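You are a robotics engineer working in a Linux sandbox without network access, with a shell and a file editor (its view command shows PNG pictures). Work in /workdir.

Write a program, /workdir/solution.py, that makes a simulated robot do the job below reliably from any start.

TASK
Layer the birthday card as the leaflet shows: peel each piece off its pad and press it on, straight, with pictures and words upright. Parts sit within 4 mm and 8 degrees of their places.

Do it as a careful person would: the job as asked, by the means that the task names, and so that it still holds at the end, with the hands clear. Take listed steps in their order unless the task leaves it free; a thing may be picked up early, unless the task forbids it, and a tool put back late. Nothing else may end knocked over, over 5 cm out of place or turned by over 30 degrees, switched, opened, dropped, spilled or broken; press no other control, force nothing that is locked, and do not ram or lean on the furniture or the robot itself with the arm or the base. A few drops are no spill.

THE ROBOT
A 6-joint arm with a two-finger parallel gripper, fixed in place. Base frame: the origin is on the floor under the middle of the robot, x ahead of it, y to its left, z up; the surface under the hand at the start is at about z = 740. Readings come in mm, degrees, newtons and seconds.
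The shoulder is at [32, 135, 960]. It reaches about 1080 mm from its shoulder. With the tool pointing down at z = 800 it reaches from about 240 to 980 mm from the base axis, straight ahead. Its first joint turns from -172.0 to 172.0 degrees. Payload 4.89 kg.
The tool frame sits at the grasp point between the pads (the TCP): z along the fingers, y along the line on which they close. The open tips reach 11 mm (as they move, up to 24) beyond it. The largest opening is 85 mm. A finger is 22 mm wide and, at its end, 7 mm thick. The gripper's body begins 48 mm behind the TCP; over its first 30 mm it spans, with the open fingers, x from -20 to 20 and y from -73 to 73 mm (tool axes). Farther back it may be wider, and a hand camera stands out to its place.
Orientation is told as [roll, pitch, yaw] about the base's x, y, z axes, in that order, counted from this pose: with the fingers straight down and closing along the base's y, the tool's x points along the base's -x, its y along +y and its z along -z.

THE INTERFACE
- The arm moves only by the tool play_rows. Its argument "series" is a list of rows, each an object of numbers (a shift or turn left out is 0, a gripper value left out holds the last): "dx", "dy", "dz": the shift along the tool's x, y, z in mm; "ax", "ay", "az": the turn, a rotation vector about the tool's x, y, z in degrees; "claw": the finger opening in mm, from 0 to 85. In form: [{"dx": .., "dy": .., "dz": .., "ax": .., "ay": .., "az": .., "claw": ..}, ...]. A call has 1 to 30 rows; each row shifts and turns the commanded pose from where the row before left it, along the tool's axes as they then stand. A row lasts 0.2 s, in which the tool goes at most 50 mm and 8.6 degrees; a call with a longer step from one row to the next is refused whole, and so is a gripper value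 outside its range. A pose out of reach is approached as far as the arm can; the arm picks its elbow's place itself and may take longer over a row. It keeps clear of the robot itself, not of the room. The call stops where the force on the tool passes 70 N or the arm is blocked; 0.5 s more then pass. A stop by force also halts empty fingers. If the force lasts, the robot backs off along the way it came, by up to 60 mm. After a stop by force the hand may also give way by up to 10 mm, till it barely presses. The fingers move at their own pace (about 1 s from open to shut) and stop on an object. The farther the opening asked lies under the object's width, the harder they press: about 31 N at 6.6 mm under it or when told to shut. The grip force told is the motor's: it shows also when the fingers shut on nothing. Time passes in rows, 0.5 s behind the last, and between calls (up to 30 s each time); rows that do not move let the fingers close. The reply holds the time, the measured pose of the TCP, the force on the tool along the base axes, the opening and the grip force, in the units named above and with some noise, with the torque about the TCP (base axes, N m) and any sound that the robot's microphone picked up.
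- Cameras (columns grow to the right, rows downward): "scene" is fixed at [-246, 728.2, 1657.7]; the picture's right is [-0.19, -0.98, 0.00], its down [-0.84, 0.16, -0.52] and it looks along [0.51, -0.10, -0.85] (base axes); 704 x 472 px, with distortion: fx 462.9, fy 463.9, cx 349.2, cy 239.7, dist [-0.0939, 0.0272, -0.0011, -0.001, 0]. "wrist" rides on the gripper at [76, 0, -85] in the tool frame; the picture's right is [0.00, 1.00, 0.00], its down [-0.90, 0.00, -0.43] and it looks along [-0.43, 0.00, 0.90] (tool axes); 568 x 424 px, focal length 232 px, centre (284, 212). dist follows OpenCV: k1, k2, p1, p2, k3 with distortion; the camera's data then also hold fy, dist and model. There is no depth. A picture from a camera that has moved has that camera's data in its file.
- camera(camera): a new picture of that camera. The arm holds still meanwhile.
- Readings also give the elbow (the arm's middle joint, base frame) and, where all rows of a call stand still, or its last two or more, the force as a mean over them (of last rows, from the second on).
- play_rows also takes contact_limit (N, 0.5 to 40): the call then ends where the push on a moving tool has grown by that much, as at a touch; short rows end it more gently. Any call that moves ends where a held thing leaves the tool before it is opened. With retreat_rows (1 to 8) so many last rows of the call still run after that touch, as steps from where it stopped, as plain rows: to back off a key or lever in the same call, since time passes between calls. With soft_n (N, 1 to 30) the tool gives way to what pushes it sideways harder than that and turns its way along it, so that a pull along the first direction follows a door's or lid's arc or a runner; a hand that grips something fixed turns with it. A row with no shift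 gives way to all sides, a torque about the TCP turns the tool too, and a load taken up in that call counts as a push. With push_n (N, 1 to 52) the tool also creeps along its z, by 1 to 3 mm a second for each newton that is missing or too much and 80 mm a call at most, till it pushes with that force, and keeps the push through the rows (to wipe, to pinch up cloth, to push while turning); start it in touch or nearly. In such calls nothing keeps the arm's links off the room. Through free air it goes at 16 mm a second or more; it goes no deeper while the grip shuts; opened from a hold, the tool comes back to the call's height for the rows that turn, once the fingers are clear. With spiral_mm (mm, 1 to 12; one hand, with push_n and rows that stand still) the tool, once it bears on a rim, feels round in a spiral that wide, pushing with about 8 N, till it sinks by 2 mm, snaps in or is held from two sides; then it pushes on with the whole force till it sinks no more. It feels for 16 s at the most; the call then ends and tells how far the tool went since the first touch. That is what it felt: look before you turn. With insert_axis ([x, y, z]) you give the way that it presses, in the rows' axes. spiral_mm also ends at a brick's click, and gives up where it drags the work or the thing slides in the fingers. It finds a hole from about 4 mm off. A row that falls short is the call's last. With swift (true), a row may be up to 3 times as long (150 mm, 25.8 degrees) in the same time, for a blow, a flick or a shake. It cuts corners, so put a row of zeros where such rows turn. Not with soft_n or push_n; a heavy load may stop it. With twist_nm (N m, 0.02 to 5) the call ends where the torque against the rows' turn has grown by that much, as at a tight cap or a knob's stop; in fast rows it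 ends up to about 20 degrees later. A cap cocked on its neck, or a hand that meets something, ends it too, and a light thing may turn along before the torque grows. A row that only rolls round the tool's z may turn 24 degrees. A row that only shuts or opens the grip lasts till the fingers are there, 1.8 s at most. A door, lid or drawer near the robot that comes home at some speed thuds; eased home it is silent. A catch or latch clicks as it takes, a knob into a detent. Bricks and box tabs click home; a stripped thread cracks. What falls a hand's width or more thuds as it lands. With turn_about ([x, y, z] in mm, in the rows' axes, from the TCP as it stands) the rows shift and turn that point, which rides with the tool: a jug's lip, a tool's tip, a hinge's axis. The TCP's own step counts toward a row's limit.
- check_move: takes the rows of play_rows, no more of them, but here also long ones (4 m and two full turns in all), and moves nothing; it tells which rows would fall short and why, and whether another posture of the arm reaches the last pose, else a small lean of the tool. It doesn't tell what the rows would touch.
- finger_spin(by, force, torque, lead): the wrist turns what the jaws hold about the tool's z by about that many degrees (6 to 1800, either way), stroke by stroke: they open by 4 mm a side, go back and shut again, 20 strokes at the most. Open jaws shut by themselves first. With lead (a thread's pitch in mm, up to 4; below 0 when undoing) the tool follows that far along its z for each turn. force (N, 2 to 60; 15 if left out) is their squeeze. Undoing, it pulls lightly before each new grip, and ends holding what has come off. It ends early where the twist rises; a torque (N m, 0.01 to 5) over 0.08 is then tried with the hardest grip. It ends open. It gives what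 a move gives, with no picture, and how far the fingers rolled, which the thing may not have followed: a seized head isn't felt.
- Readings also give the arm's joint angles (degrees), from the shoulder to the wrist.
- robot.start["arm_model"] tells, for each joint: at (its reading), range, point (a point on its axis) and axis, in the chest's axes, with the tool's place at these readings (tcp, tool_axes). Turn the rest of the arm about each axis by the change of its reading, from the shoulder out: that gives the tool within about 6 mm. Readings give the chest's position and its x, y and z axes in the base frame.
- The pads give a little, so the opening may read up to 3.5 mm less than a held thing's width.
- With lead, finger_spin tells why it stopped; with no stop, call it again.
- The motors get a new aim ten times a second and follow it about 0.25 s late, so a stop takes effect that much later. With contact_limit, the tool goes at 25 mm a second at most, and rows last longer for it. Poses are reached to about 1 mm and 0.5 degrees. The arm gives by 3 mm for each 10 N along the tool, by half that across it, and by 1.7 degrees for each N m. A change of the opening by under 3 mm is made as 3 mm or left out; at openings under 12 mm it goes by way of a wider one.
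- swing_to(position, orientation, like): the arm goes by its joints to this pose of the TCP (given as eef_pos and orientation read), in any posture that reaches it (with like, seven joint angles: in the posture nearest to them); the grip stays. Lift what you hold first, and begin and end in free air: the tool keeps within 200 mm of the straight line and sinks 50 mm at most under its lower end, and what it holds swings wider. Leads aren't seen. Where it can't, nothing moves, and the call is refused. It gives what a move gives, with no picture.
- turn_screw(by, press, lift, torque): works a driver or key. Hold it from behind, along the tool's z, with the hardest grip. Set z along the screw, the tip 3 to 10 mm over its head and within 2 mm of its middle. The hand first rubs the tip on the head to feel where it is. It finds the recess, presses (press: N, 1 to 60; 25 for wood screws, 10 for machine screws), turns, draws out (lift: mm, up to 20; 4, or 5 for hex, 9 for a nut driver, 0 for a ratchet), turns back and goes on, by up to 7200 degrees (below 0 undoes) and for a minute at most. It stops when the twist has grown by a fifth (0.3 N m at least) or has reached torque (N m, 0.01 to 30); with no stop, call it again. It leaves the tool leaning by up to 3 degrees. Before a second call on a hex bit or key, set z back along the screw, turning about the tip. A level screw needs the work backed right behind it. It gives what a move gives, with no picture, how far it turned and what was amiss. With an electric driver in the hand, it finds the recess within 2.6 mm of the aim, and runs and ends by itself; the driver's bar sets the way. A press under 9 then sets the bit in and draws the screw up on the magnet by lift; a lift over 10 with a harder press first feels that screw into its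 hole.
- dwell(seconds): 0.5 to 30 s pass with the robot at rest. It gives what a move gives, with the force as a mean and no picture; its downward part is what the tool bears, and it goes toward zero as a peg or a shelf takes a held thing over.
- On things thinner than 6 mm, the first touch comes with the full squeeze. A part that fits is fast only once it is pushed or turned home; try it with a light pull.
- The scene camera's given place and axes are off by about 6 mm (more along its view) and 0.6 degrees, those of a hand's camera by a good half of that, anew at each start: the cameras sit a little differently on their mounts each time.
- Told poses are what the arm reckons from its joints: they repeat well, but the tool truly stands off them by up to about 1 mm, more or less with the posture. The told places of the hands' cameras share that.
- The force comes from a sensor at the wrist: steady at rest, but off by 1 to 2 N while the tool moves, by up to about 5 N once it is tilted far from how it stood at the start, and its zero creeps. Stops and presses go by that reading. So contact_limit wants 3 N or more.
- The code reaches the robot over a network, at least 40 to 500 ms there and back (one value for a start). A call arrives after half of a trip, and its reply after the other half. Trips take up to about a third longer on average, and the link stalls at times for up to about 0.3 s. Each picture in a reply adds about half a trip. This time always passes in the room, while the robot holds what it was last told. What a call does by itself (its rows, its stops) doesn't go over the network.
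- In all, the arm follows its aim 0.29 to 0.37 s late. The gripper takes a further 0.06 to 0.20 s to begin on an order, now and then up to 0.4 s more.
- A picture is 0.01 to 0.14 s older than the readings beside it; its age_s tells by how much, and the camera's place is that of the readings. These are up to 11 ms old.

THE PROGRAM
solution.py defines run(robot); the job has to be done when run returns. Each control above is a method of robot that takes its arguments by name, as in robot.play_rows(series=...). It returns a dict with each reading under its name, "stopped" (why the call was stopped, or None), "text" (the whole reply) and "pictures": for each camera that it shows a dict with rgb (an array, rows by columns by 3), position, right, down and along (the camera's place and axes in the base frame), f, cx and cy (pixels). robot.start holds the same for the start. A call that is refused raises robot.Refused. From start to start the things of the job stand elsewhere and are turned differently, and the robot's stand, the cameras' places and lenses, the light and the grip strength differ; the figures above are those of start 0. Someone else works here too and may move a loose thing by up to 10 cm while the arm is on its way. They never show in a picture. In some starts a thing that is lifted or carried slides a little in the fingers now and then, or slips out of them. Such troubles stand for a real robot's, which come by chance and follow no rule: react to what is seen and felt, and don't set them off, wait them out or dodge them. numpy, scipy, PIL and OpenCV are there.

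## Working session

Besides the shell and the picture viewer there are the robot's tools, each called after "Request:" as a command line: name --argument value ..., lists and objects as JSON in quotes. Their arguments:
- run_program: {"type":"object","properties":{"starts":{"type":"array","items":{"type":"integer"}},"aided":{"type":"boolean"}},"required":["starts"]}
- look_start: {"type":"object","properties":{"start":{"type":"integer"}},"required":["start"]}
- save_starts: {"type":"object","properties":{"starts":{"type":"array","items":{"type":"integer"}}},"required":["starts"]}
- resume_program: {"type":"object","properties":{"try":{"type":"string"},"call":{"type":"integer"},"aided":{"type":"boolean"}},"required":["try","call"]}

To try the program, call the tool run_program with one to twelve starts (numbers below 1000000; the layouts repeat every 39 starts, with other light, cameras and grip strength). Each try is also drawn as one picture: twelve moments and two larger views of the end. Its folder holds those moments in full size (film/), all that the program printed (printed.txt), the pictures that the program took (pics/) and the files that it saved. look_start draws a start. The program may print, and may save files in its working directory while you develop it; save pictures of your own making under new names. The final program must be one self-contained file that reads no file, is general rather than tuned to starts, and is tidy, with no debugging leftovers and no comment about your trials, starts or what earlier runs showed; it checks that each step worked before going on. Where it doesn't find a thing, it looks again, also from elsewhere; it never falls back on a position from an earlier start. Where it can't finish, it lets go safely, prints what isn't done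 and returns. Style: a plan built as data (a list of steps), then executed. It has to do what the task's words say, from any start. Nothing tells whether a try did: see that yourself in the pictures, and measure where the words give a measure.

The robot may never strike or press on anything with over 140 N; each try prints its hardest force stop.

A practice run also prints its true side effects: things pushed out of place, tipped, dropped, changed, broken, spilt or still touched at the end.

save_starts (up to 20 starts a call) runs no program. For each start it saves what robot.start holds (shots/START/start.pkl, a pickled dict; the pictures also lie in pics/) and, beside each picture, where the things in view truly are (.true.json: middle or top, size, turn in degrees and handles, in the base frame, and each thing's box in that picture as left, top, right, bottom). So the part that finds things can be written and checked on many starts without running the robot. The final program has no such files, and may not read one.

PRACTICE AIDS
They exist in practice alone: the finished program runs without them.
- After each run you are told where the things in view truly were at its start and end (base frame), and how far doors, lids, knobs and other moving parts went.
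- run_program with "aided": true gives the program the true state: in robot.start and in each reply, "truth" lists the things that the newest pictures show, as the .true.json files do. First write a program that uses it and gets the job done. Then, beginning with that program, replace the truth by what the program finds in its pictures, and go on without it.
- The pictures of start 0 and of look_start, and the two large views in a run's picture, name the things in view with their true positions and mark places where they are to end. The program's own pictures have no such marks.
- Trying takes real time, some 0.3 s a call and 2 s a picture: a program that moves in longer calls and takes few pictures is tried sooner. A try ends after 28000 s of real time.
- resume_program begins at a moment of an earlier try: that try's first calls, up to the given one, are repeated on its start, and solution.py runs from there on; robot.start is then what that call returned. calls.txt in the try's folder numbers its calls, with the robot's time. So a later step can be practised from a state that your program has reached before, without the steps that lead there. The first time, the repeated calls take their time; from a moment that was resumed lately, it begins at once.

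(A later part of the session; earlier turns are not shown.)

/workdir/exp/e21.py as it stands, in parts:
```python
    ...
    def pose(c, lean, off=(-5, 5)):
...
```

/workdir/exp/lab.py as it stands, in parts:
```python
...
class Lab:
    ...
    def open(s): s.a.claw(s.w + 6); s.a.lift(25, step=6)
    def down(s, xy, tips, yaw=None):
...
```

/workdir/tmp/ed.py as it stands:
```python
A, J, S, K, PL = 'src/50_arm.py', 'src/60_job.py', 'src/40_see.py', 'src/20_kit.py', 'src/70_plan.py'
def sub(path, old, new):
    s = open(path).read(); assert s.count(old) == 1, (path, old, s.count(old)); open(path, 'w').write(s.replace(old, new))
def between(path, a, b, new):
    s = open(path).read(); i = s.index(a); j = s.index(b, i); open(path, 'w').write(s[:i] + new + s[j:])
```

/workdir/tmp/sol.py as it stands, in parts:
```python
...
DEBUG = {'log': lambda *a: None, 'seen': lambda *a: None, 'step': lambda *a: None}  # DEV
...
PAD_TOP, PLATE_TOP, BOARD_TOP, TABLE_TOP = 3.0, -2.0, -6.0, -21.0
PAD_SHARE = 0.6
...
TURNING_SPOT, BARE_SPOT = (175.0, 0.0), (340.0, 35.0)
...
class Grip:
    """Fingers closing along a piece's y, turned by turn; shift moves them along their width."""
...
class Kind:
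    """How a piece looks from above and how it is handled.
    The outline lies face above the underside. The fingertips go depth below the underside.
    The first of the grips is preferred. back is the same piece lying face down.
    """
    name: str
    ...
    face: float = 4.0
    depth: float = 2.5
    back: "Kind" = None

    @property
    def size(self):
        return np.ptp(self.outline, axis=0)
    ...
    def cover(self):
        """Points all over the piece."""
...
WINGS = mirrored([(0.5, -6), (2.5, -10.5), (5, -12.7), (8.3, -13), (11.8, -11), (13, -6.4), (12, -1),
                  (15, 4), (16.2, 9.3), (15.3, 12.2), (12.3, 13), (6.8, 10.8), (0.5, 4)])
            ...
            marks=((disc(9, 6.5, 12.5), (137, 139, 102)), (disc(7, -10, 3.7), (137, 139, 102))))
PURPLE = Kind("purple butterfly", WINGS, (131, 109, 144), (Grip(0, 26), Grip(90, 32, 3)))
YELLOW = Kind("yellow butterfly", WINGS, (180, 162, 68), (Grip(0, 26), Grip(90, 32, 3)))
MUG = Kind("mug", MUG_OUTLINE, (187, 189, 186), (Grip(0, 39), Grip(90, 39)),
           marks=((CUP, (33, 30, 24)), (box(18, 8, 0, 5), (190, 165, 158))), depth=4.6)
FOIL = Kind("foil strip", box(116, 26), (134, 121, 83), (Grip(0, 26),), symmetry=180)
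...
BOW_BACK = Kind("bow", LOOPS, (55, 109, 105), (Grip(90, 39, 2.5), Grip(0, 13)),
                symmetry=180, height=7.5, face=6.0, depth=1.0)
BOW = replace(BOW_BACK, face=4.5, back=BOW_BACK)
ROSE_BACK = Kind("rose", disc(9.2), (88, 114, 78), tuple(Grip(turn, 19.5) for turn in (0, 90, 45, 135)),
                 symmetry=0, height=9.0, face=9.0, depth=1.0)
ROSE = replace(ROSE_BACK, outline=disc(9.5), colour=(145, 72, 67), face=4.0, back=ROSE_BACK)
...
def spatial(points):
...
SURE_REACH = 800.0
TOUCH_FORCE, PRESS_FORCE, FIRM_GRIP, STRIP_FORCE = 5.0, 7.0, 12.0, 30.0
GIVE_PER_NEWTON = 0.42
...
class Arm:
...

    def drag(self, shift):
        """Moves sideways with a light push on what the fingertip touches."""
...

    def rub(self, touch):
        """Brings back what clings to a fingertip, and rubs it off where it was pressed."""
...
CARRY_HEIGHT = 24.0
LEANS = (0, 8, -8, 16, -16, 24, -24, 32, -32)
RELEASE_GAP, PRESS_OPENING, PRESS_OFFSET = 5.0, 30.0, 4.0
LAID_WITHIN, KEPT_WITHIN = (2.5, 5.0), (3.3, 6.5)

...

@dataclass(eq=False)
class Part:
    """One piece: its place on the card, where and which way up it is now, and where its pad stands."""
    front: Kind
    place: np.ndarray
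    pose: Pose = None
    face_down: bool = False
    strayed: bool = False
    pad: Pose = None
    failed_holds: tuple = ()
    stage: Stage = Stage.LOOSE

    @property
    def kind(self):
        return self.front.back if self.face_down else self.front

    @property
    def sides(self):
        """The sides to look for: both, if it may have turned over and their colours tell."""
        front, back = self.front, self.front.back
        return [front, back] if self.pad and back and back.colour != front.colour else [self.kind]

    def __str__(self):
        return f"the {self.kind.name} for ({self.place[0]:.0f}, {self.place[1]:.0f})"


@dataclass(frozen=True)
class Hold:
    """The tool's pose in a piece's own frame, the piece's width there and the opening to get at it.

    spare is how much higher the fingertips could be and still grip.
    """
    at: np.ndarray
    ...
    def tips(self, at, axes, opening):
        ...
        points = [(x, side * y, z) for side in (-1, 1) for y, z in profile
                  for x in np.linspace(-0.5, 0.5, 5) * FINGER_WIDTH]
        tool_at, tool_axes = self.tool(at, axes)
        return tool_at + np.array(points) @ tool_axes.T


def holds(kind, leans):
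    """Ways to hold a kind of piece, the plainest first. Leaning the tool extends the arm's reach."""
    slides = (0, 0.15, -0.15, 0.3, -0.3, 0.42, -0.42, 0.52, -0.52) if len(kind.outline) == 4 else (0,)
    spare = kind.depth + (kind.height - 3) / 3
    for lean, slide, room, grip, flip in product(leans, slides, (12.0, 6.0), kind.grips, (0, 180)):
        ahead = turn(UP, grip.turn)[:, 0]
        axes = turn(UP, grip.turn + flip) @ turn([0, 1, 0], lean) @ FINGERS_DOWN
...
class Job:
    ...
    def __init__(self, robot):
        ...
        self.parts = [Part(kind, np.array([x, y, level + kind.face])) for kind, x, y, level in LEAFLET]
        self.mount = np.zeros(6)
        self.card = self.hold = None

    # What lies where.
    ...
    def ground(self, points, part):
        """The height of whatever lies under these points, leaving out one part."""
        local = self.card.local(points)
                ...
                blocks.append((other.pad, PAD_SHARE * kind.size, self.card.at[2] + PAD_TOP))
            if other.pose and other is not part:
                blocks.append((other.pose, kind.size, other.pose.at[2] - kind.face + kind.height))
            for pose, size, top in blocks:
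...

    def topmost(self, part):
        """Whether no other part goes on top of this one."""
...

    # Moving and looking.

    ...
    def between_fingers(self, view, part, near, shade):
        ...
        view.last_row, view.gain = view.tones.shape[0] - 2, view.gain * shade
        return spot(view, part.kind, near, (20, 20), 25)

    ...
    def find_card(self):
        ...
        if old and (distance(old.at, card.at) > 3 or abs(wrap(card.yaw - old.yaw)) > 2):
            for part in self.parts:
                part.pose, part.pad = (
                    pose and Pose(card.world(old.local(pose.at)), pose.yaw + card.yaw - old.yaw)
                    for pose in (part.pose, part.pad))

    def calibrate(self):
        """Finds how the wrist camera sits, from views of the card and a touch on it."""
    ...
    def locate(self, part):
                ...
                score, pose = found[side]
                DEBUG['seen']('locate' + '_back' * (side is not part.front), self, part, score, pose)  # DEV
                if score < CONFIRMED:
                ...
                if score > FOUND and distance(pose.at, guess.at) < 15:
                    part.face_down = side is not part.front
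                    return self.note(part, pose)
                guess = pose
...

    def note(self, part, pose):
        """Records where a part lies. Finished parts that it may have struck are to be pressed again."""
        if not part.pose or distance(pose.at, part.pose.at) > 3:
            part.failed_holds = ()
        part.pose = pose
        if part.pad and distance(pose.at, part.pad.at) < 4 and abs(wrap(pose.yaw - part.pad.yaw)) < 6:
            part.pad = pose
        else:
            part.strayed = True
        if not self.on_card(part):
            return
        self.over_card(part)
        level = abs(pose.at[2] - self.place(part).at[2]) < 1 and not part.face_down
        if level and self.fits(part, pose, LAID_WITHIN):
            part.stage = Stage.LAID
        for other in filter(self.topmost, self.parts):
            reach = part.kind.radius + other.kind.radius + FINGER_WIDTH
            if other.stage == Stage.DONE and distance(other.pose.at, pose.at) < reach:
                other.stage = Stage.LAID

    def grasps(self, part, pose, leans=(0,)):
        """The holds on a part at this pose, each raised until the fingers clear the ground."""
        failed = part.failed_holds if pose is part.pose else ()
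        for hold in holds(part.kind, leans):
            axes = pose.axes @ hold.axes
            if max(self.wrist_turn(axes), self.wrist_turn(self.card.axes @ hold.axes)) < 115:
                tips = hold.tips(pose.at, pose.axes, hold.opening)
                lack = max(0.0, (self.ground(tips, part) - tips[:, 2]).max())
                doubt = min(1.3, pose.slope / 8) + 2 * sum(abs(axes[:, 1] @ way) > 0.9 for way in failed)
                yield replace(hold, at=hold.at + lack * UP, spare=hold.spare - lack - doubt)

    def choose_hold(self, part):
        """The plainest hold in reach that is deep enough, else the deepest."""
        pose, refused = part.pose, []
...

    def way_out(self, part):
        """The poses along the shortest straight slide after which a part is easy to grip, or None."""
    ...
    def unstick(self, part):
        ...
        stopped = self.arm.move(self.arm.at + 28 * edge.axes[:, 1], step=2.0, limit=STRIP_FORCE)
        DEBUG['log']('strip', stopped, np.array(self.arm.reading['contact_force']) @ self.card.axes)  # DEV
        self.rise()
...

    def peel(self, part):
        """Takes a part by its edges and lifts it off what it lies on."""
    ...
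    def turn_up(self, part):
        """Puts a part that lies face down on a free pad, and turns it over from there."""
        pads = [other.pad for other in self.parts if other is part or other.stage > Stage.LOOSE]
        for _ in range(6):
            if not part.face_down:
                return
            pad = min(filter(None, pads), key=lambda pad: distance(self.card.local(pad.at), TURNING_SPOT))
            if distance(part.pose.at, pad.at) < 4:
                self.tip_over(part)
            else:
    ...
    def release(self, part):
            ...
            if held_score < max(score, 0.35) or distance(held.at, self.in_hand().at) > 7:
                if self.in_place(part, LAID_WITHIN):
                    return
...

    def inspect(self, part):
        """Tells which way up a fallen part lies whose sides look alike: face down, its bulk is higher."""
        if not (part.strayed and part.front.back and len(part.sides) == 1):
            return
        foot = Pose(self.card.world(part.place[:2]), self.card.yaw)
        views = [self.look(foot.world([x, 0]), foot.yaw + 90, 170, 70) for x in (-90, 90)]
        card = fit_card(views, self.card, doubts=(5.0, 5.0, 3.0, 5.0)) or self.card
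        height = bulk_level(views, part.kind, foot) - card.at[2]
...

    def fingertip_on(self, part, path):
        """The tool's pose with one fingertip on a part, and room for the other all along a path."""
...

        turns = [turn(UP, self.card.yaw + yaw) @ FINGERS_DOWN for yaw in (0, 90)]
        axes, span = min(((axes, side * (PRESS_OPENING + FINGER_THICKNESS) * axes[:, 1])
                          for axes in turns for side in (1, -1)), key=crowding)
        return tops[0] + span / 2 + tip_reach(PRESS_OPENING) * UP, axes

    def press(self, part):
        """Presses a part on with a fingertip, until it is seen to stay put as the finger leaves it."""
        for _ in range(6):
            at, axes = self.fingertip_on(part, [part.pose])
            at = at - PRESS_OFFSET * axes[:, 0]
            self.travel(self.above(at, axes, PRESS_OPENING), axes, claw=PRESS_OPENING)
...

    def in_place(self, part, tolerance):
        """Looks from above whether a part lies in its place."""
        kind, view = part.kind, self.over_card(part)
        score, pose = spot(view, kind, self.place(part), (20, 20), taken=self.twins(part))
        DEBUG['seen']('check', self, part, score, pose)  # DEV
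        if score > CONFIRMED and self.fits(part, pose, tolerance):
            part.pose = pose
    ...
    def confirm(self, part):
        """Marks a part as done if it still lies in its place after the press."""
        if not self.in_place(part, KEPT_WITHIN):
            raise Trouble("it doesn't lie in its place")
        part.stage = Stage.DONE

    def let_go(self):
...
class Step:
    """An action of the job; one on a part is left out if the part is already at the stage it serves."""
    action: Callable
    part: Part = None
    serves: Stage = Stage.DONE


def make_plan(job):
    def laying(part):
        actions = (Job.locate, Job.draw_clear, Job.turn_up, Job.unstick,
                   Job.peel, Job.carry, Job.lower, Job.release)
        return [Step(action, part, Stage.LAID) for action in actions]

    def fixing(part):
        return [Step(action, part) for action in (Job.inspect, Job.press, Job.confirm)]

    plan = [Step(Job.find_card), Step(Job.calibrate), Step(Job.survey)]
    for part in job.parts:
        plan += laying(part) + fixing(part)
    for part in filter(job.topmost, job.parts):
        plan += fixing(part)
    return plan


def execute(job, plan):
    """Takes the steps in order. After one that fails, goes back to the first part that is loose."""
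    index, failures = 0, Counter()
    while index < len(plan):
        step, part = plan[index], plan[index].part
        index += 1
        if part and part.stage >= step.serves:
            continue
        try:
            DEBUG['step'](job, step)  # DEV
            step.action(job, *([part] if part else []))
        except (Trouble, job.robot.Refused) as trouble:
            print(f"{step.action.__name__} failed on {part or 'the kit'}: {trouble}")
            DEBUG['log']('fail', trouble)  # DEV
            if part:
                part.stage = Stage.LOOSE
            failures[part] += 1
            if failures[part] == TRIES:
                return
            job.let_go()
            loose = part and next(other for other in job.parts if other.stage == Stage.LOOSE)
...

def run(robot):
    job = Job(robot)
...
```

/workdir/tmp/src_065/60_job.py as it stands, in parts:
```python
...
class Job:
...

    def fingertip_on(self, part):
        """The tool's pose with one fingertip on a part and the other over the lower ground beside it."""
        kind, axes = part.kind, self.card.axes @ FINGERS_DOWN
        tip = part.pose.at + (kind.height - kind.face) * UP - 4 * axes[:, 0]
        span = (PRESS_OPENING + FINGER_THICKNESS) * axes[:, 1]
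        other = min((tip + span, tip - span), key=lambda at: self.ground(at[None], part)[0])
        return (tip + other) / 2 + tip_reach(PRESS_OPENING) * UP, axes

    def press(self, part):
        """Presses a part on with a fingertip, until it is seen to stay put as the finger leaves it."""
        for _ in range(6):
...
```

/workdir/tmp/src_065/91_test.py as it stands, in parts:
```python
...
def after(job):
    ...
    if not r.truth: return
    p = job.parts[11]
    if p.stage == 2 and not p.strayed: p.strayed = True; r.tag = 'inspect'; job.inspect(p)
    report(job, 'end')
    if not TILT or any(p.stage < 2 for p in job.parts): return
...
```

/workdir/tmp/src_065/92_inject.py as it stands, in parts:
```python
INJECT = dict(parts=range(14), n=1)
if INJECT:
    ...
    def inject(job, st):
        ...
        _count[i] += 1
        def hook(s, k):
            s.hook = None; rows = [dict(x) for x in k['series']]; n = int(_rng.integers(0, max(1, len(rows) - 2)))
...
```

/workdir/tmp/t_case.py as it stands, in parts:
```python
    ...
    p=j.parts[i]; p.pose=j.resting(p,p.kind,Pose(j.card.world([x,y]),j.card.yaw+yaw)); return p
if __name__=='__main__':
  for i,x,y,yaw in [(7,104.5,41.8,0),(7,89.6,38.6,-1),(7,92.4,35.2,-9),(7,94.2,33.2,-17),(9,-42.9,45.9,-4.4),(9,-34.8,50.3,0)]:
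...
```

```bash
cd /workdir; python3 - <<'E'
import glob,re
n=0;c=0
for d in sorted(glob.glob('runs/*/log.txt')):
    L=open(d).read().split('\n'); tag=''
    if not any(l.startswith('-- survey') for l in L): continue
    n+=1
    for i,l in enumerate(L):
        if l.startswith('--'):
            tag=l.split()[1]; c+=tag.startswith('carry')
        if 'left the tool' in l and not L[i-1].startswith('drop'):
            nx=next((x for x in L[i:] if x.startswith('locate')),'')
            print(d[5:-8],tag,l[5:22],'|',' '.join(nx.split()[3:10]),nx.split()[-2:])
print(n,c)
E
```

```text
024_start31 carry_1 stopped in row 14 | 0.52 vs place [-14.8 1.2 27.1] 90.0 ['tilt', '0']
042_start2 carry_2 stopped in row 7: | 0.62 vs place [-235.9 -25.3 -1.3] -1.5 ['tilt', '12']
042_start2 carry_11 stopped in row 5: | 0.82 vs place [46.1 42.9 -3.8] -7.0 ['tilt', '162']
042_start3 peel_13 stopped in row 3: | 0.85 vs place [-9.4 -4.9 2.4] 1.4 ['tilt', '1']
042_start3 confirm_10 stopped in row 1: |  []
042_start31 carry_11 stopped in row 12 | 0.87 vs place [158.0 -34.0 -6.0] -0.00 ['tilt', '0']
042_start31 confirm_13 stopped in row 11 |  []
042_start4 carry_0 stopped in row 5: | 0.82 vs place [-172.7 -16.6 -2.5] -0.77 ['tilt', '9']
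042_start4 lower_0 stopped in row 6: | 0.80 vs place [-4.5 2.5 0.00] 2.3 ['tilt', '0']
042_start4 carry_5 stopped in row 10 | 0.87 vs place [-151.9 38.9 -10.0] 2.0 ['tilt', '0']
042_start4 confirm_13 stopped in row 3: |  []
042_start6 carry_11 stopped in row 11 | 0.91 vs place [163.3 -36.1 -6.0] 0.25 ['tilt', '0']
060_start6 carry_12 stopped in row 5: | 0.32 vs place [95.7 -23.8 0.00] -0.23 ['tilt', '163']
065_start13 peel_6 stopped in row 5: | 0.66 vs place [86.5 50.9 -8.0] -7.3 ['tilt', '0']
065_start13 peel_7 stopped in row 4: | 0.54 vs place [93.3 14.8 -5.3] -29.2 ['tilt', '18']
065_start18 lower_3 stopped in row 2: | 0.87 vs place [-0.00 4.0 0.00] 0.90 ['tilt', '0']
066_start18 peel_5 stopped in row 5: | 0.78 vs place [-43.7 9.4 -3.4] 0.15 ['tilt', '10']
066_start18 unstick_7 stopped in row 22 | 0.69 vs place [212.3 61.7 -14.0] 8.1 ['tilt', '0']
067_start13 peel_12 stopped in row 1: | 0.93 vs place [145.9 16.6 0.00] 0.01 ['tilt', '0']
067_start13 peel_12 stopped in row 3: | 0.94 vs place [146.1 16.6 0.00] 0.07 ['tilt', '0']
067_start22 peel_6 stopped in row 7: | 0.78 vs place [197.9 68.8 -14.0] 1.5 ['tilt', '0']
067_start22 unstick_7 stopped in row 7: | 0.61 vs place [-175.1 -64.7 -14.0] -4.7 ['tilt', '0']
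36 483
```

```bash
cd /workdir && cp -r src tmp/src_067 && python3 - <<'E'
import sys; sys.path.insert(0,'tmp')
from ed import *
# arm
between(A,"    def drag(self, shift):","    def rub(self, touch):","")
sub(A,"TOUCH_FORCE, PRESS_FORCE, FIRM_GRIP, STRIP_FORCE = 5.0, 7.0, 12.0, 30.0","TOUCH_FORCE, PRESS_FORCE, FIRM_GRIP, PUSH_FORCE, STRIP_FORCE = 5.0, 7.0, 12.0, 12.0, 30.0")
# job
sub(J,"LAID_WITHIN, KEPT_WITHIN = (2.5, 5.0), (3.3, 6.5)","MAX_SHIFT, MAX_TURN = 3.2, 6.0")
between(J,'@dataclass(eq=False)\nclass Part:','    @property\n    def sides(self):','''@dataclass(eq=False)
class Part:
    """One piece: its place on the card, where and which way up it is now, and where its pad stands.

    layers are the parts that go on top of it. It is upset once it has fallen or may have been struck.
    """
    front: Kind
    place: np.ndarray
    layers: tuple = ()
    pose: Pose = None
    face_down: bool = False
    upset: bool = False
    pad: Pose = None
    failed_holds: tuple = ()
    stage: Stage = Stage.LOOSE

    @property
    def riders(self):
        return [other for other in self.layers if other.stage > Stage.LOOSE]

    @property
    def kind(self):
        return self.front.back if self.face_down else self.front

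    @property
    def looks(self):
        """Its kind, with the parts that have been laid on it drawn in."""
        marks = tuple((shape + (rider.place - self.place)[:2], colour) for rider in self.riders
                      for shape, colour in ((rider.kind.outline, rider.kind.colour), *rider.kind.marks))
        return replace(self.kind, marks=self.kind.marks + marks) if marks else self.kind

''')
sub(J,"back.colour != front.colour else [self.kind]","back.colour != front.colour else [self.looks]")
sub(J,"for x in np.linspace(-0.5, 0.5, 5) * FINGER_WIDTH]","for x in np.linspace(-0.5, 0.5, 5) * (FINGER_WIDTH + 3)]")
sub(J,"""    slides = (0, 0.15, -0.15, 0.3, -0.3, 0.42, -0.42, 0.52, -0.52) if len(kind.outline) == 4 else (0,)
""","""    slides = [side * share for share in (0.15, 0.3, 0.42, 0.52) if share <= kind.leeway for side in (1, -1)]
""")
sub(J,"product(leans, slides, (12.0, 6.0)","product(leans, (0, *slides), (12.0, 6.0)")
sub(J,"""        self.mount = np.zeros(6)
        self.card = self.hold = None
""","""        for part in self.parts:
            part.layers = tuple(other for other in self.parts
                                if other.place[2] > part.place[2] and distance(other.place, part.place) < 10)
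        self.mount, self.struck = np.zeros(6), set()
        self.card = self.hold = None
""")
sub(J,'leaving out one part."""','leaving out one part and its riders."""')
sub(J,"            if other.pose and other is not part:\n","            if other.pose and other not in (part, *part.riders):\n")
between(J,"    def topmost(self, part):","    # Moving and looking.",'''    def fits(self, part, pose):
        place = self.place(part)
        return distance(pose.at, place.at) <= MAX_SHIFT and abs(wrap(pose.yaw - place.yaw)) <= MAX_TURN

    def free_pads(self, part):
        """The pads that a part can be put on, by the part that each came with."""
        return {other: other.pad for other in self.parts
                if other.pad and not any(third.pose and distance(third.pose.at, other.pad.at) < third.kind.radius
                                         for third in self.parts if third not in (part, *part.riders))}

''')
sub(J,"return spot(view, part.kind, near, (20, 20), 25)","return spot(view, part.looks, near, (20, 20), 25)")
sub(J,"'_back' * (side is not part.front)","'_back' * (side is part.front.back)")
sub(J,"part.face_down = side is not part.front\n","part.face_down = side is part.front.back\n")
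between(J,"    def note(self, part, pose):","    def grasps(",'''    def note(self, part, pose):
        """Records where a part lies, and which parts on the card it may have struck."""
        if not part.pose or distance(pose.at, part.pose.at) > 3:
            part.failed_holds = ()
        part.pose = pose
        part.upset = part.upset or not part.pad or distance(pose.at, part.pad.at) > 4
        if not part.upset:
            part.pad = pose
        if not self.on_card(part):
            return self.reopen()
        self.over_card(part)
        if abs(pose.at[2] - self.place(part).at[2]) < 1 and not part.face_down and self.fits(part, pose):
            part.stage = Stage.LAID
        points = pose.world(part.kind.cover())
        for other in self.parts:
            if other.stage == Stage.DONE and within(other.pose.local(points), other.kind.size + 40).any():
                self.struck |= {other, *other.riders}

    def reopen(self):
        """Has the parts that may have been struck looked at and pressed again."""
        while self.struck:
            part = self.struck.pop()
            part.stage, part.upset = min(part.stage, Stage.LAID), True

''')
between(J,"    def way_out(self, part):","    def peel(self, part):",'''    def way_out(self, part, angle):
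        """The poses of a part that slides straight on until it is well placed for a grip, or None."""
        underside = spatial(part.kind.cover()) - part.kind.face * UP
        step, path, easy = 4 * turn(UP, part.pose.yaw + angle)[:, 0], [part.pose], 0
        while easy < 2:
            ahead = path[-1].world(underside) + step
            if len(path) > 26 or (self.ground(ahead, part) - ahead[:, 2]).max() > 1.0:
                return None
            path.append(self.resting(part, part.kind, Pose(path[-1].at + step, part.pose.yaw)))
            easy = easy + 1 if self.handy(part, path[-1]) else 0
        return path

    def pushes(self, part):
        """Ways out that shut fingers can push a part along: the path, the tips' start and their heading."""
        for angle, length in zip((0, 90, 180, 270), np.tile(part.kind.size, 2)):
            path, heading = self.way_out(part, angle), part.pose.yaw + angle
            for aside in (0, 5, -5, 9, -9) if path else ():
                rear = turn(UP, angle) @ [-length / 2, aside, 0]
                start = Pose(Pose(part.pose.world(rear), heading).world([-PUSH_RUN_UP, 0]), heading)
                sole = start.world(lattice(12, 9, 3))
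                level = max(self.ground(sole + pose.at - part.pose.at, part).max() for pose in path) + 0.9
                if all(pose.world(rear)[2] > level + 1.8 for pose in path[:-2]):
                    yield path, np.r_[start.at[:2], level], heading
                    break

    def push_clear(self, part):
        """Pushes a part that lies awkwardly by its edge to where the fingers can get at it."""
        arm = self.arm
        for _ in range(3):
            if self.handy(part, part.pose):
                return
            for path, start, heading in sorted(self.pushes(part), key=lambda push: len(push[0])):
                axes = min((turn(UP, heading + flip) @ FINGERS_DOWN for flip in (0, 180)), key=self.wrist_turn)
                at = start + tip_reach(0) * UP
                far = distance(path[0].at, path[-1].at) + PUSH_RUN_UP - FINGER_WIDTH / 2
                end = at + far * turn(UP, heading)[:, 0]
                if all(arm.reaches(self.above(point, axes, 0), axes) for point in (at, end)):
                    break
            else:
                return
            self.travel(self.above(at, axes, 0), axes, claw=0)
            if arm.move(at, step=3.0, rest=1, limit=PUSH_FORCE):
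                arm.lift(2)
            arm.settle(at)
            arm.move([*end[:2], arm.at[2]], step=2.5, limit=PUSH_FORCE)
            DEBUG['log']('push', self.card.local(path[0].at), path[0].slope, self.card.local(path[-1].at), 'short', arm.measured()[0] - end, np.array(arm.reading['contact_force']) @ self.card.axes)  # DEV
            part.pose, part.failed_holds = path[-1], ()
            arm.move(arm.at - 3 * (end - at) / far, step=2.5)
            self.rise()
            self.locate(part)
            DEBUG['log']('pushed', self.card.local(part.pose.at))  # DEV

    def retrieve(self, part):
        """Puts a part that has strayed back on a pad, from where it can be taken squarely."""
        pads = [pad for other, pad in self.free_pads(part).items() if other.front is part.front]
        if not pads or any(distance(part.pose.at, pad.at) < 5 for pad in pads):
            return
        points = part.pose.world(part.kind.cover()) - part.kind.face * UP
        beneath = [other for other in self.parts if other.stage > Stage.LOOSE
                   and np.abs(points[:, 2] - other.pose.at[2]).max() < 1.5
                   and within(other.pose.local(points), other.kind.size).any()]
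        other = min(beneath, key=lambda other: distance(other.pose.at, part.pose.at), default=None)
        offset = other and part.pose.local(other.pose.at)[:2]
        self.peel(part)
        if other:
            self.strip(part, offset + [0, other.kind.size[1] / 2])
        self.hover(part, Pose(min((pad.at for pad in pads), key=np.linalg.norm), self.card.yaw))
        self.let_go()
        self.locate(part)

    def strip(self, part, edge):
        """Skims the held part over a pad, which catches by this edge whatever sticks under it."""
        arm, pad = self.arm, self.parts[0].pad
        self.hover(part, Pose(pad.world([0, -PAD_SHARE * MAT.size[1] / 2 - 12] - edge), pad.yaw))
        held = self.in_hand()
        lowest = min(held.at[2] - part.kind.face, self.hold.tips(held.at, held.axes, 0)[:, 2].min())
        arm.lift(self.card.at[2] + PAD_TOP + 0.7 - lowest, step=4.0, rest=1)
        stopped = \\
        arm.move(arm.at + 28 * pad.axes[:, 1], step=2.0, limit=STRIP_FORCE)
        DEBUG['log']('strip', stopped)  # DEV
        self.rise()

'''.replace("        stopped = \\\n","").replace("'strip', stopped","'strip'"))
sub(J,"RELEASE_GAP, PRESS_OPENING, PRESS_OFFSET = 5.0, 30.0, 4.0","RELEASE_GAP, PRESS_OPENING, PRESS_OFFSET, PUSH_RUN_UP = 5.0, 30.0, 4.0, 15.0")
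sub(J,"""        pads = [other.pad for other in self.parts if other is part or other.stage > Stage.LOOSE]
        for _ in range(6):
            if not part.face_down:
                return
            pad = min(filter(None, pads), key=lambda pad: distance(self.card.local(pad.at), TURNING_SPOT))
""","""        for _ in range(6):
            if not part.face_down:
                return
            pad = min(self.free_pads(part).values(),
                      key=lambda pad: distance(self.card.local(pad.at), TURNING_SPOT))
""")
sub(J,"self.fits(part, pose, LAID_WITHIN):\n                part.pose = pose","self.fits(part, pose):\n                part.pose = pose")
sub(J,"if self.in_place(part, LAID_WITHIN):","if self.in_place(part):")
between(J,"    def inspect(self, part):","        foot = Pose(",'''    def inspect(self, part):
        """Looks that an upset part is in its place, face up. If its sides look alike, its height tells."""
        if part.upset and not self.in_place(part):
            raise Trouble("it doesn't lie in its place")
        if not (part.upset and part.front.back and len(part.sides) == 1):
            return
''')
between(J,"    def fingertip_on(self, part, path):","        turns = [turn(UP",'''    def fingertip_on(self, part):
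        """The tool's pose with one fingertip on a part, and room for the other."""
        top = part.pose.at + (part.kind.height - part.kind.face) * UP

        def crowding(choice):
            axes, span = choice
            points = top + span + spatial(lattice(12, 8, 4)) @ axes.T
            return max(-3.0, self.ground(points, part).max() - top[2])

''')
sub(J,"return tops[0] + span / 2","return top + span / 2")
sub(J,'''        """Presses a part on with a fingertip, until it is seen to stay put as the finger leaves it."""
        for _ in range(6):
            at, axes = self.fingertip_on(part, [part.pose])
''','''        """Presses the top of a stack with a fingertip, until it stays put as the finger leaves it."""
        if part.riders:
            return
        for _ in range(6):
            at, axes = self.fingertip_on(part)
''')
sub(J,"def in_place(self, part, tolerance):","def in_place(self, part):")
sub(J,"kind, view = part.kind, self.over_card(part)","kind, view = part.looks, self.over_card(part)")
sub(J,"self.fits(part, pose, tolerance):","self.fits(part, pose):")
sub(J,"""        if not self.in_place(part, KEPT_WITHIN):
            raise Trouble("it doesn't lie in its place")
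        part.stage = Stage.DONE
""","""        if not self.in_place(part):
            raise Trouble("it doesn't lie in its place")
        self.reopen()
        part.stage = Stage.DONE
""")
# kit
sub(K,"""    The first of the grips is preferred. back is the same piece lying face down.
""","""    The first of the grips is preferred; leeway is the share of its size by which one may be off-centre.
    back is the same piece lying face down.
""")
sub(K,"    depth: float = 2.5\n","    depth: float = 2.5\n    leeway: float = 0.52\n")
sub(K,"(131, 109, 144), (Grip(0, 26), Grip(90, 32, 3)))","(131, 109, 144), (Grip(0, 26), Grip(90, 32, 3)), leeway=0.15)")
sub(K,'YELLOW = Kind("yellow butterfly", WINGS, (180, 162, 68), (Grip(0, 26), Grip(90, 32, 3)))','YELLOW = replace(PURPLE, name="yellow butterfly", colour=(180, 162, 68))')
sub(K,"depth=4.6)","depth=4.6, leeway=0.15)")
sub(K,"face=6.0, depth=1.0)","face=6.0, depth=1.0, leeway=0.3)")
sub(K,"face=9.0, depth=1.0)","face=9.0, depth=1.0, leeway=0.3)")
# plan
between(PL,"def make_plan(job):","def run(robot):",'''def make_plan(job):
    laying = (Job.locate, Job.push_clear, Job.turn_up, Job.retrieve,
              Job.peel, Job.carry, Job.lower, Job.release)
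    fixing = (Job.inspect, Job.press, Job.confirm)
    plan = [Step(Job.find_card), Step(Job.calibrate), Step(Job.survey)]
    for part in job.parts:
        plan += [Step(action, part, Stage.LAID) for action in laying]
        plan += [Step(action, part) for action in fixing]
    return plan


def execute(job, plan):
    """Takes the steps in order. Goes back to the first one that is due if a part needs doing again."""
    index, failures = 0, Counter()
    while index < len(plan):
        step, part = plan[index], plan[index].part
        try:
            DEBUG['step'](job, step)  # DEV
            step.action(job, *([part] if part else []))
            index += 1
        except (Trouble, job.robot.Refused) as trouble:
            print(f"{step.action.__name__} failed on {part or 'the kit'}: {trouble}")
            DEBUG['log']('fail', trouble)  # DEV
            if part:
                part.stage = Stage.LOOSE
            failures[part] += 1
            if failures[part] == TRIES:
                return
            job.let_go()
            index = 0
        if part:
            first = next((i for i, other in enumerate(plan) if other.due), len(plan))
            if first > index or first < len(plan) and plan[first].part is not part:
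                index = first


''')
sub(PL,'''    """An action of the job; one on a part is left out if the part is already at the stage it serves."""
    action: Callable
    part: Part = None
    serves: Stage = Stage.DONE
''','''    """An action of the job; one on a part is due until the part is at the stage that it serves."""
    action: Callable
    part: Part = None
    serves: Stage = Stage.DONE

    @property
    def due(self):
        return self.part is not None and self.part.stage < self.serves
''')
s=open('src/91_test.py').read().replace("if p.stage == 2 and not p.strayed: p.strayed = True; r.tag = 'inspect'; job.inspect(p)\n    ","").replace("    p = job.parts[11]\n","")
open('src/91_test.py','w').write(s)
E
src/make.sh dev; grep -n "strayed\|WITHIN\|topmost" src/*.py
cat > tmp/t_way.py <<'E'
import sys,time; sys.path.insert(0,'tmp')
from t_case import *
from multiprocessing import Pool
def f(i):
    j=world(i); out='';t=time.time();L=distance(SRC[i],j.parts[i].place)
    for f in np.arange(0,1,4/L):
        p=put(j,i,*np.add(SRC[i],f*(j.parts[i].place[:2]-SRC[i])),0)
        if j.handy(p,p.pose): out+='.' if p.pose.slope<3 else ',' if p.pose.slope<12 else ';'
        else:
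            w=min((len(q[0]) for q in j.pushes(p)),default=0); b=max(h.spare for h in j.grasps(p,p.pose,LEANS))
            out+=('p' if w<9 else 'P') if w else ('o' if b>=0 else '?' if b>-1.5 else 'X')
    return i,out,round(time.time()-t)
if __name__=='__main__':
    for r in Pool(4).map(f,range(14),1): print(*r)
E
OMP_NUM_THREADS=1 python3 tmp/t_way.py
```

```text
src/60_job.py:450:        """Puts a part that has strayed back on a pad, from where it can be taken squarely."""
0 ....;;;;;,,,,,p,p,,........................................ 8
1 ....;;;;;,.,,;;;;........;;;;,,,,,,pp,,,......................... 8
2 ....;;;;;,.,,;;;;........;;;;,,.,;;;;;.......;;;;,,,,,,ppp,,,........... 12
3 ....;;;;;..,,,ppp.,,p,,p,,pppp,p,,,,,,....................... 23
4 ....;;;;;....;;;;;;;;;;;;p;,,,...,,ppppp,p,,;;..................... 24
5 ....;;;;;....;;;;;;;;;;;;;,,;;....;,,,................,pPP,PPpP,pp;....... 31
6 ...;;;p......ppp;...,pp...opoPPo?p;oo;;....................... 22
7 ....;;;;;.....pppp;;;;;;........P,Ppp.ppppp;pp;.................... 16
8 ...;;;p.......pppppp;;p...............................PPPPp,P,PoP;;p..... 19
9 ...ppp....pppXXX,,,,,....P?PPPX;..........XPPPPPPP. 39
10 ..pp.......pppXX.,,.......PPXXp,..........XXXPPP... 27
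11 ...;;;;;......;;;;;;...........................,,,,,,,,o,;;p;.;;;;oPoPo?PPP...... 19
12 ..;;..........;;.,,.....p???ooo;;;;;;;;;..................;;;.. 8
13 ..;;........pp;;;;;..........;;..,ppp..... 4
```

```bash
cd /workdir && python3 - <<'E'
import sys; sys.path.insert(0,'tmp')
from ed import *
sub(J,'''        return tool_at + np.array(points) @ tool_axes.T
''','''        return tool_at + np.array(points) @ tool_axes.T

    def levelled(self, pose):
        """This hold on a tilted piece, rolled about the lower edge toward level fingertips."""
        cross = np.degrees(np.arcsin((pose.axes @ self.axes)[2, 1]))
        roll = turn(self.axes[:, 0], -np.clip(cross, -MAX_ROLL, MAX_ROLL))
        edge = self.at + self.axes @ [0, -np.sign(cross) * self.width / 2, self.at[2]]
        return replace(self, at=edge + roll @ (self.at - edge), axes=roll @ self.axes)
''')
sub(J,"LEANS = (0, 8, -8, 16, -16, 24, -24, 32, -32)","LEANS, MAX_ROLL = (0, 8, -8, 16, -16, 24, -24, 32, -32), 20.0")
between(J,"    def grasps(self","    def choose_hold(",'''    def grasps(self, part, pose, leans=(0,)):
        """The holds on a part at this pose, each raised until the fingers clear the ground."""
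        failed = part.failed_holds if pose is part.pose else ()
        square = [hold for hold in holds(part.kind, leans)
                  if max(self.wrist_turn(frame.axes @ hold.axes) for frame in (pose, self.card)) < 115]
        for hold in square + [hold.levelled(pose) for hold in square if pose.slope > 3]:
            tips, closing = hold.tips(pose.at, pose.axes, hold.opening), pose.axes @ hold.axes[:, 1]
            lack = max(0.0, (self.ground(tips, part) - tips[:, 2]).max())
            doubt = min(1.3, np.degrees(np.arcsin(abs(closing[2]))) / 8)
            doubt += 2 * sum(abs(closing @ way) > 0.9 for way in failed)
            yield replace(hold, at=hold.at + lack * pose.axes[2], spare=hold.spare - lack - doubt)

''')
between('src/92_inject.py',"        def hook(s, k):","        def hook(s, k):",'''        if INJECT.get('hard'):
            p = st.part; a, b = p.pose.at, job.place(p).at
            for _ in range(INJECT['hard']):
                q = job.resting(p, p.kind, Pose(a + _rng.uniform(0.02, 0.98) * (b - a), job.card.yaw))
                if not job.handy(p, q) or q.at[2] - p.kind.face > job.card.at[2] + 3.5: break
            job.hover(p, Pose(q.at, q.yaw)); job.arm.holding = False; job.arm.claw(job.hold.width + 6)
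            r.truth = r.r.camera(camera='wrist').get('truth'); t = true_of(p, q.at)
            log('drop', i, t and (job.card.local(t['centre']), wrap(t['yaw'] - job.card.yaw), t['tilt']))
            raise Trouble('it slipped out')
''')
sub('src/92_inject.py',"INJECT = dict(parts=range(14), n=1)","INJECT = dict(parts=range(14), n=1, hard=12)")
E
src/make.sh dev; OMP_NUM_THREADS=1 python3 tmp/t_way.py; python3 - <<'E'
import sys; sys.path.insert(0,'/workdir/tmp')
from t_case import *
j=world(9); p=put(j,9,-80,95,0)
for h in sorted(j.grasps(p,p.pose),key=lambda h:-h.spare)[:2]: print(p.pose.slope,h.spare,h.at,(p.pose.axes@h.axes)[2].round(2))
E
```

```text
0 ....;;;;;,,,,,,,,,,........................................ 1
1 ....;;;;;,.,,;;;;........;;;;,,,,,,,,,,,......................... 1
2 ....;;;;;,.,,;;;;........;;;;,,.,;;;;;.......;;;;,,,,,,,,,,,,........... 1
3 ....;;;;;..,,,,,,.,,,,,,,,,,,,,,,,,,,,....................... 1
4 ....;;;;;....;;;;;;;;;;;;;;,,,...,,,,,,,,,,,;;..................... 1
5 ....;;;;;....;;;;;;;;;;;;;,,;;....;,,,................,,,,,,,,,,,,;....... 1
6 ...;;;;......,,,;...,,,...,,,;;;;;;p;;;....................... 4
7 ....;;;;;.....pppp;;;;;;........P,,,,.,,p,,;;p;.................... 8
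8 ...;;;;.......;;;ppp;;p...............................p,,;,,,,,;;;;;..... 7
9 ...ppp....pppXXX,,,,,....P?PPPX;..........XPPPPPPP. 45
10 ..pp.......pppXX.,,.......PPXXp,..........XXXPPP... 31
11 ...;;;;;......;;;;;;...........................,,,,,,,,o,;;;;.;;;;;;;;;oPpP...... 12
12 ..;;..........;;.,,.....;???ooo;;;;;;;;;..................;;;.. 9
13 ..;;........p;;;;;;..........;;..,,,;..... 2
11.375529571321305 -2.913928124206647 [ 1.45417740e-16 -8.77171885e-01  2.10795808e+01] [-0.   -0.2  -0.98]
11.375529571321305 -2.913928124206647 [ 1.45417740e-16 -8.77171885e-01  2.10795808e+01] [ 0.    0.2  -0.98]
```

```bash
cd /workdir; python3 - <<'E'
import sys; sys.path.insert(0,'/workdir/tmp')
from t_case import *
j=world(9); p=put(j,9,-80,95,0)
for h in list(j.grasps(p,p.pose))[1::2]: print(round(h.spare,1),h.at.round(1),(p.pose.axes@h.axes)[2].round(2))
E
```

```text
-3.5 [ 0.  -1.  21.7] [ 0.    0.2  -0.98]
-2.9 [ 0.  -0.9 21.1] [ 0.    0.2  -0.98]
-3.5 [17.4 -1.  21.7] [ 0.    0.2  -0.98]
-2.9 [17.4 -0.9 21.1] [ 0.    0.2  -0.98]
-3.5 [-17.4  -1.   21.7] [ 0.    0.2  -0.98]
-2.9 [-17.4  -0.9  21.1] [ 0.    0.2  -0.98]
-3.5 [34.8 -1.  21.7] [ 0.    0.2  -0.98]
-2.9 [34.8 -0.9 21.1] [ 0.    0.2  -0.98]
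-3.5 [-34.8  -1.   21.7] [ 0.    0.2  -0.98]
-2.9 [-34.8  -0.9  21.1] [ 0.    0.2  -0.98]
-3.5 [48.7 -1.  21.7] [ 0.    0.2  -0.98]
-2.9 [48.7 -0.9 21.1] [ 0.    0.2  -0.98]
-3.5 [-48.7  -1.   21.7] [ 0.    0.2  -0.98]
-2.9 [-48.7  -0.9  21.1] [ 0.    0.2  -0.98]
-3.5 [60.3 -1.  21.7] [ 0.    0.2  -0.98]
-2.9 [60.3 -0.9 21.1] [ 0.    0.2  -0.98]
-3.5 [-60.3  -1.   21.7] [ 0.    0.2  -0.98]
-2.9 [-60.3  -0.9  21.1] [ 0.    0.2  -0.98]
-5.6 [ 0.   2.1 25.9] [ 0.    0.39 -0.92]
-4.4 [ 0.   2.4 24.8] [ 0.    0.39 -0.92]
-5.6 [17.4  2.1 25.9] [ 0.    0.39 -0.92]
-4.4 [17.4  2.4 24.8] [ 0.    0.39 -0.92]
-5.6 [-17.4   2.1  25.9] [ 0.    0.39 -0.92]
-4.4 [-17.4   2.4  24.8] [ 0.    0.39 -0.92]
-5.6 [34.8  2.1 25.9] [ 0.    0.39 -0.92]
-4.4 [34.8  2.4 24.8] [ 0.    0.39 -0.92]
-5.6 [-34.8   2.1  25.9] [ 0.    0.39 -0.92]
-4.4 [-34.8   2.4  24.8] [ 0.    0.39 -0.92]
-5.6 [48.7  2.1 25.9] [ 0.    0.39 -0.92]
-4.4 [48.7  2.4 24.8] [ 0.    0.39 -0.92]
-5.6 [-48.7   2.1  25.9] [ 0.    0.39 -0.92]
-4.4 [-48.7   2.4  24.8] [ 0.    0.39 -0.92]
-5.6 [60.3  2.1 25.9] [ 0.    0.39 -0.92]
-4.4 [60.3  2.4 24.8] [ 0.    0.39 -0.92]
-5.6 [-60.3   2.1  25.9] [ 0.    0.39 -0.92]
-4.4 [-60.3   2.4  24.8] [ 0.    0.39 -0.92]
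```

```bash
cd /workdir && sed -i 's/roll = turn(self.axes\[:, 0\], -np.clip/roll = turn(self.axes[:, 0], np.clip/' src/60_job.py && src/make.sh dev; OMP_NUM_THREADS=1 python3 tmp/t_way.py
```

```text
0 ....;;;;;,,,,,,,,,,........................................ 1
1 ....;;;;;,.,,;;;;........;;;;,,,,,,,,,,,......................... 1
2 ....;;;;;,.,,;;;;........;;;;,,.,;;;;;.......;;;;,,,,,,,,,,,,........... 1
3 ....;;;;;..,,,,,,.,,,,,,,,,,,,,,,,,,,,....................... 1
4 ....;;;;;....;;;;;;;;;;;;;;,,,...,,,,,,,,,,,;;..................... 1
5 ....;;;;;....;;;;;;;;;;;;;,,;;....;,,,................,,,,,,,,,,,,;....... 2
6 ...;;;;......,,,;...,,,...,,,;;;;;;p;;;....................... 4
7 ....;;;;;.....pppp;;;;;;........P,,,,.,,p,,;;p;.................... 7
8 ...;;;;.......;;;ppp;;;...............................,,,;,,,,,;;;;;..... 3
9 ...ppp....pppppp,,,,,....,,ppP?;..........XPPPPPPP. 39
10 ..pp.......ppppP.,,.......ppXX;,..........XXXPPP... 28
11 ...;;;;;......;;;;;;...........................,,,,,,,,,,;;;;.;;;;;;;;;oPpP...... 12
12 ..;;..........;;.,,.....;???o;o;;;;;;;;;..................;;;.. 8
13 ..;;........;;;;;;;..........;;..,,,;..... 1
```

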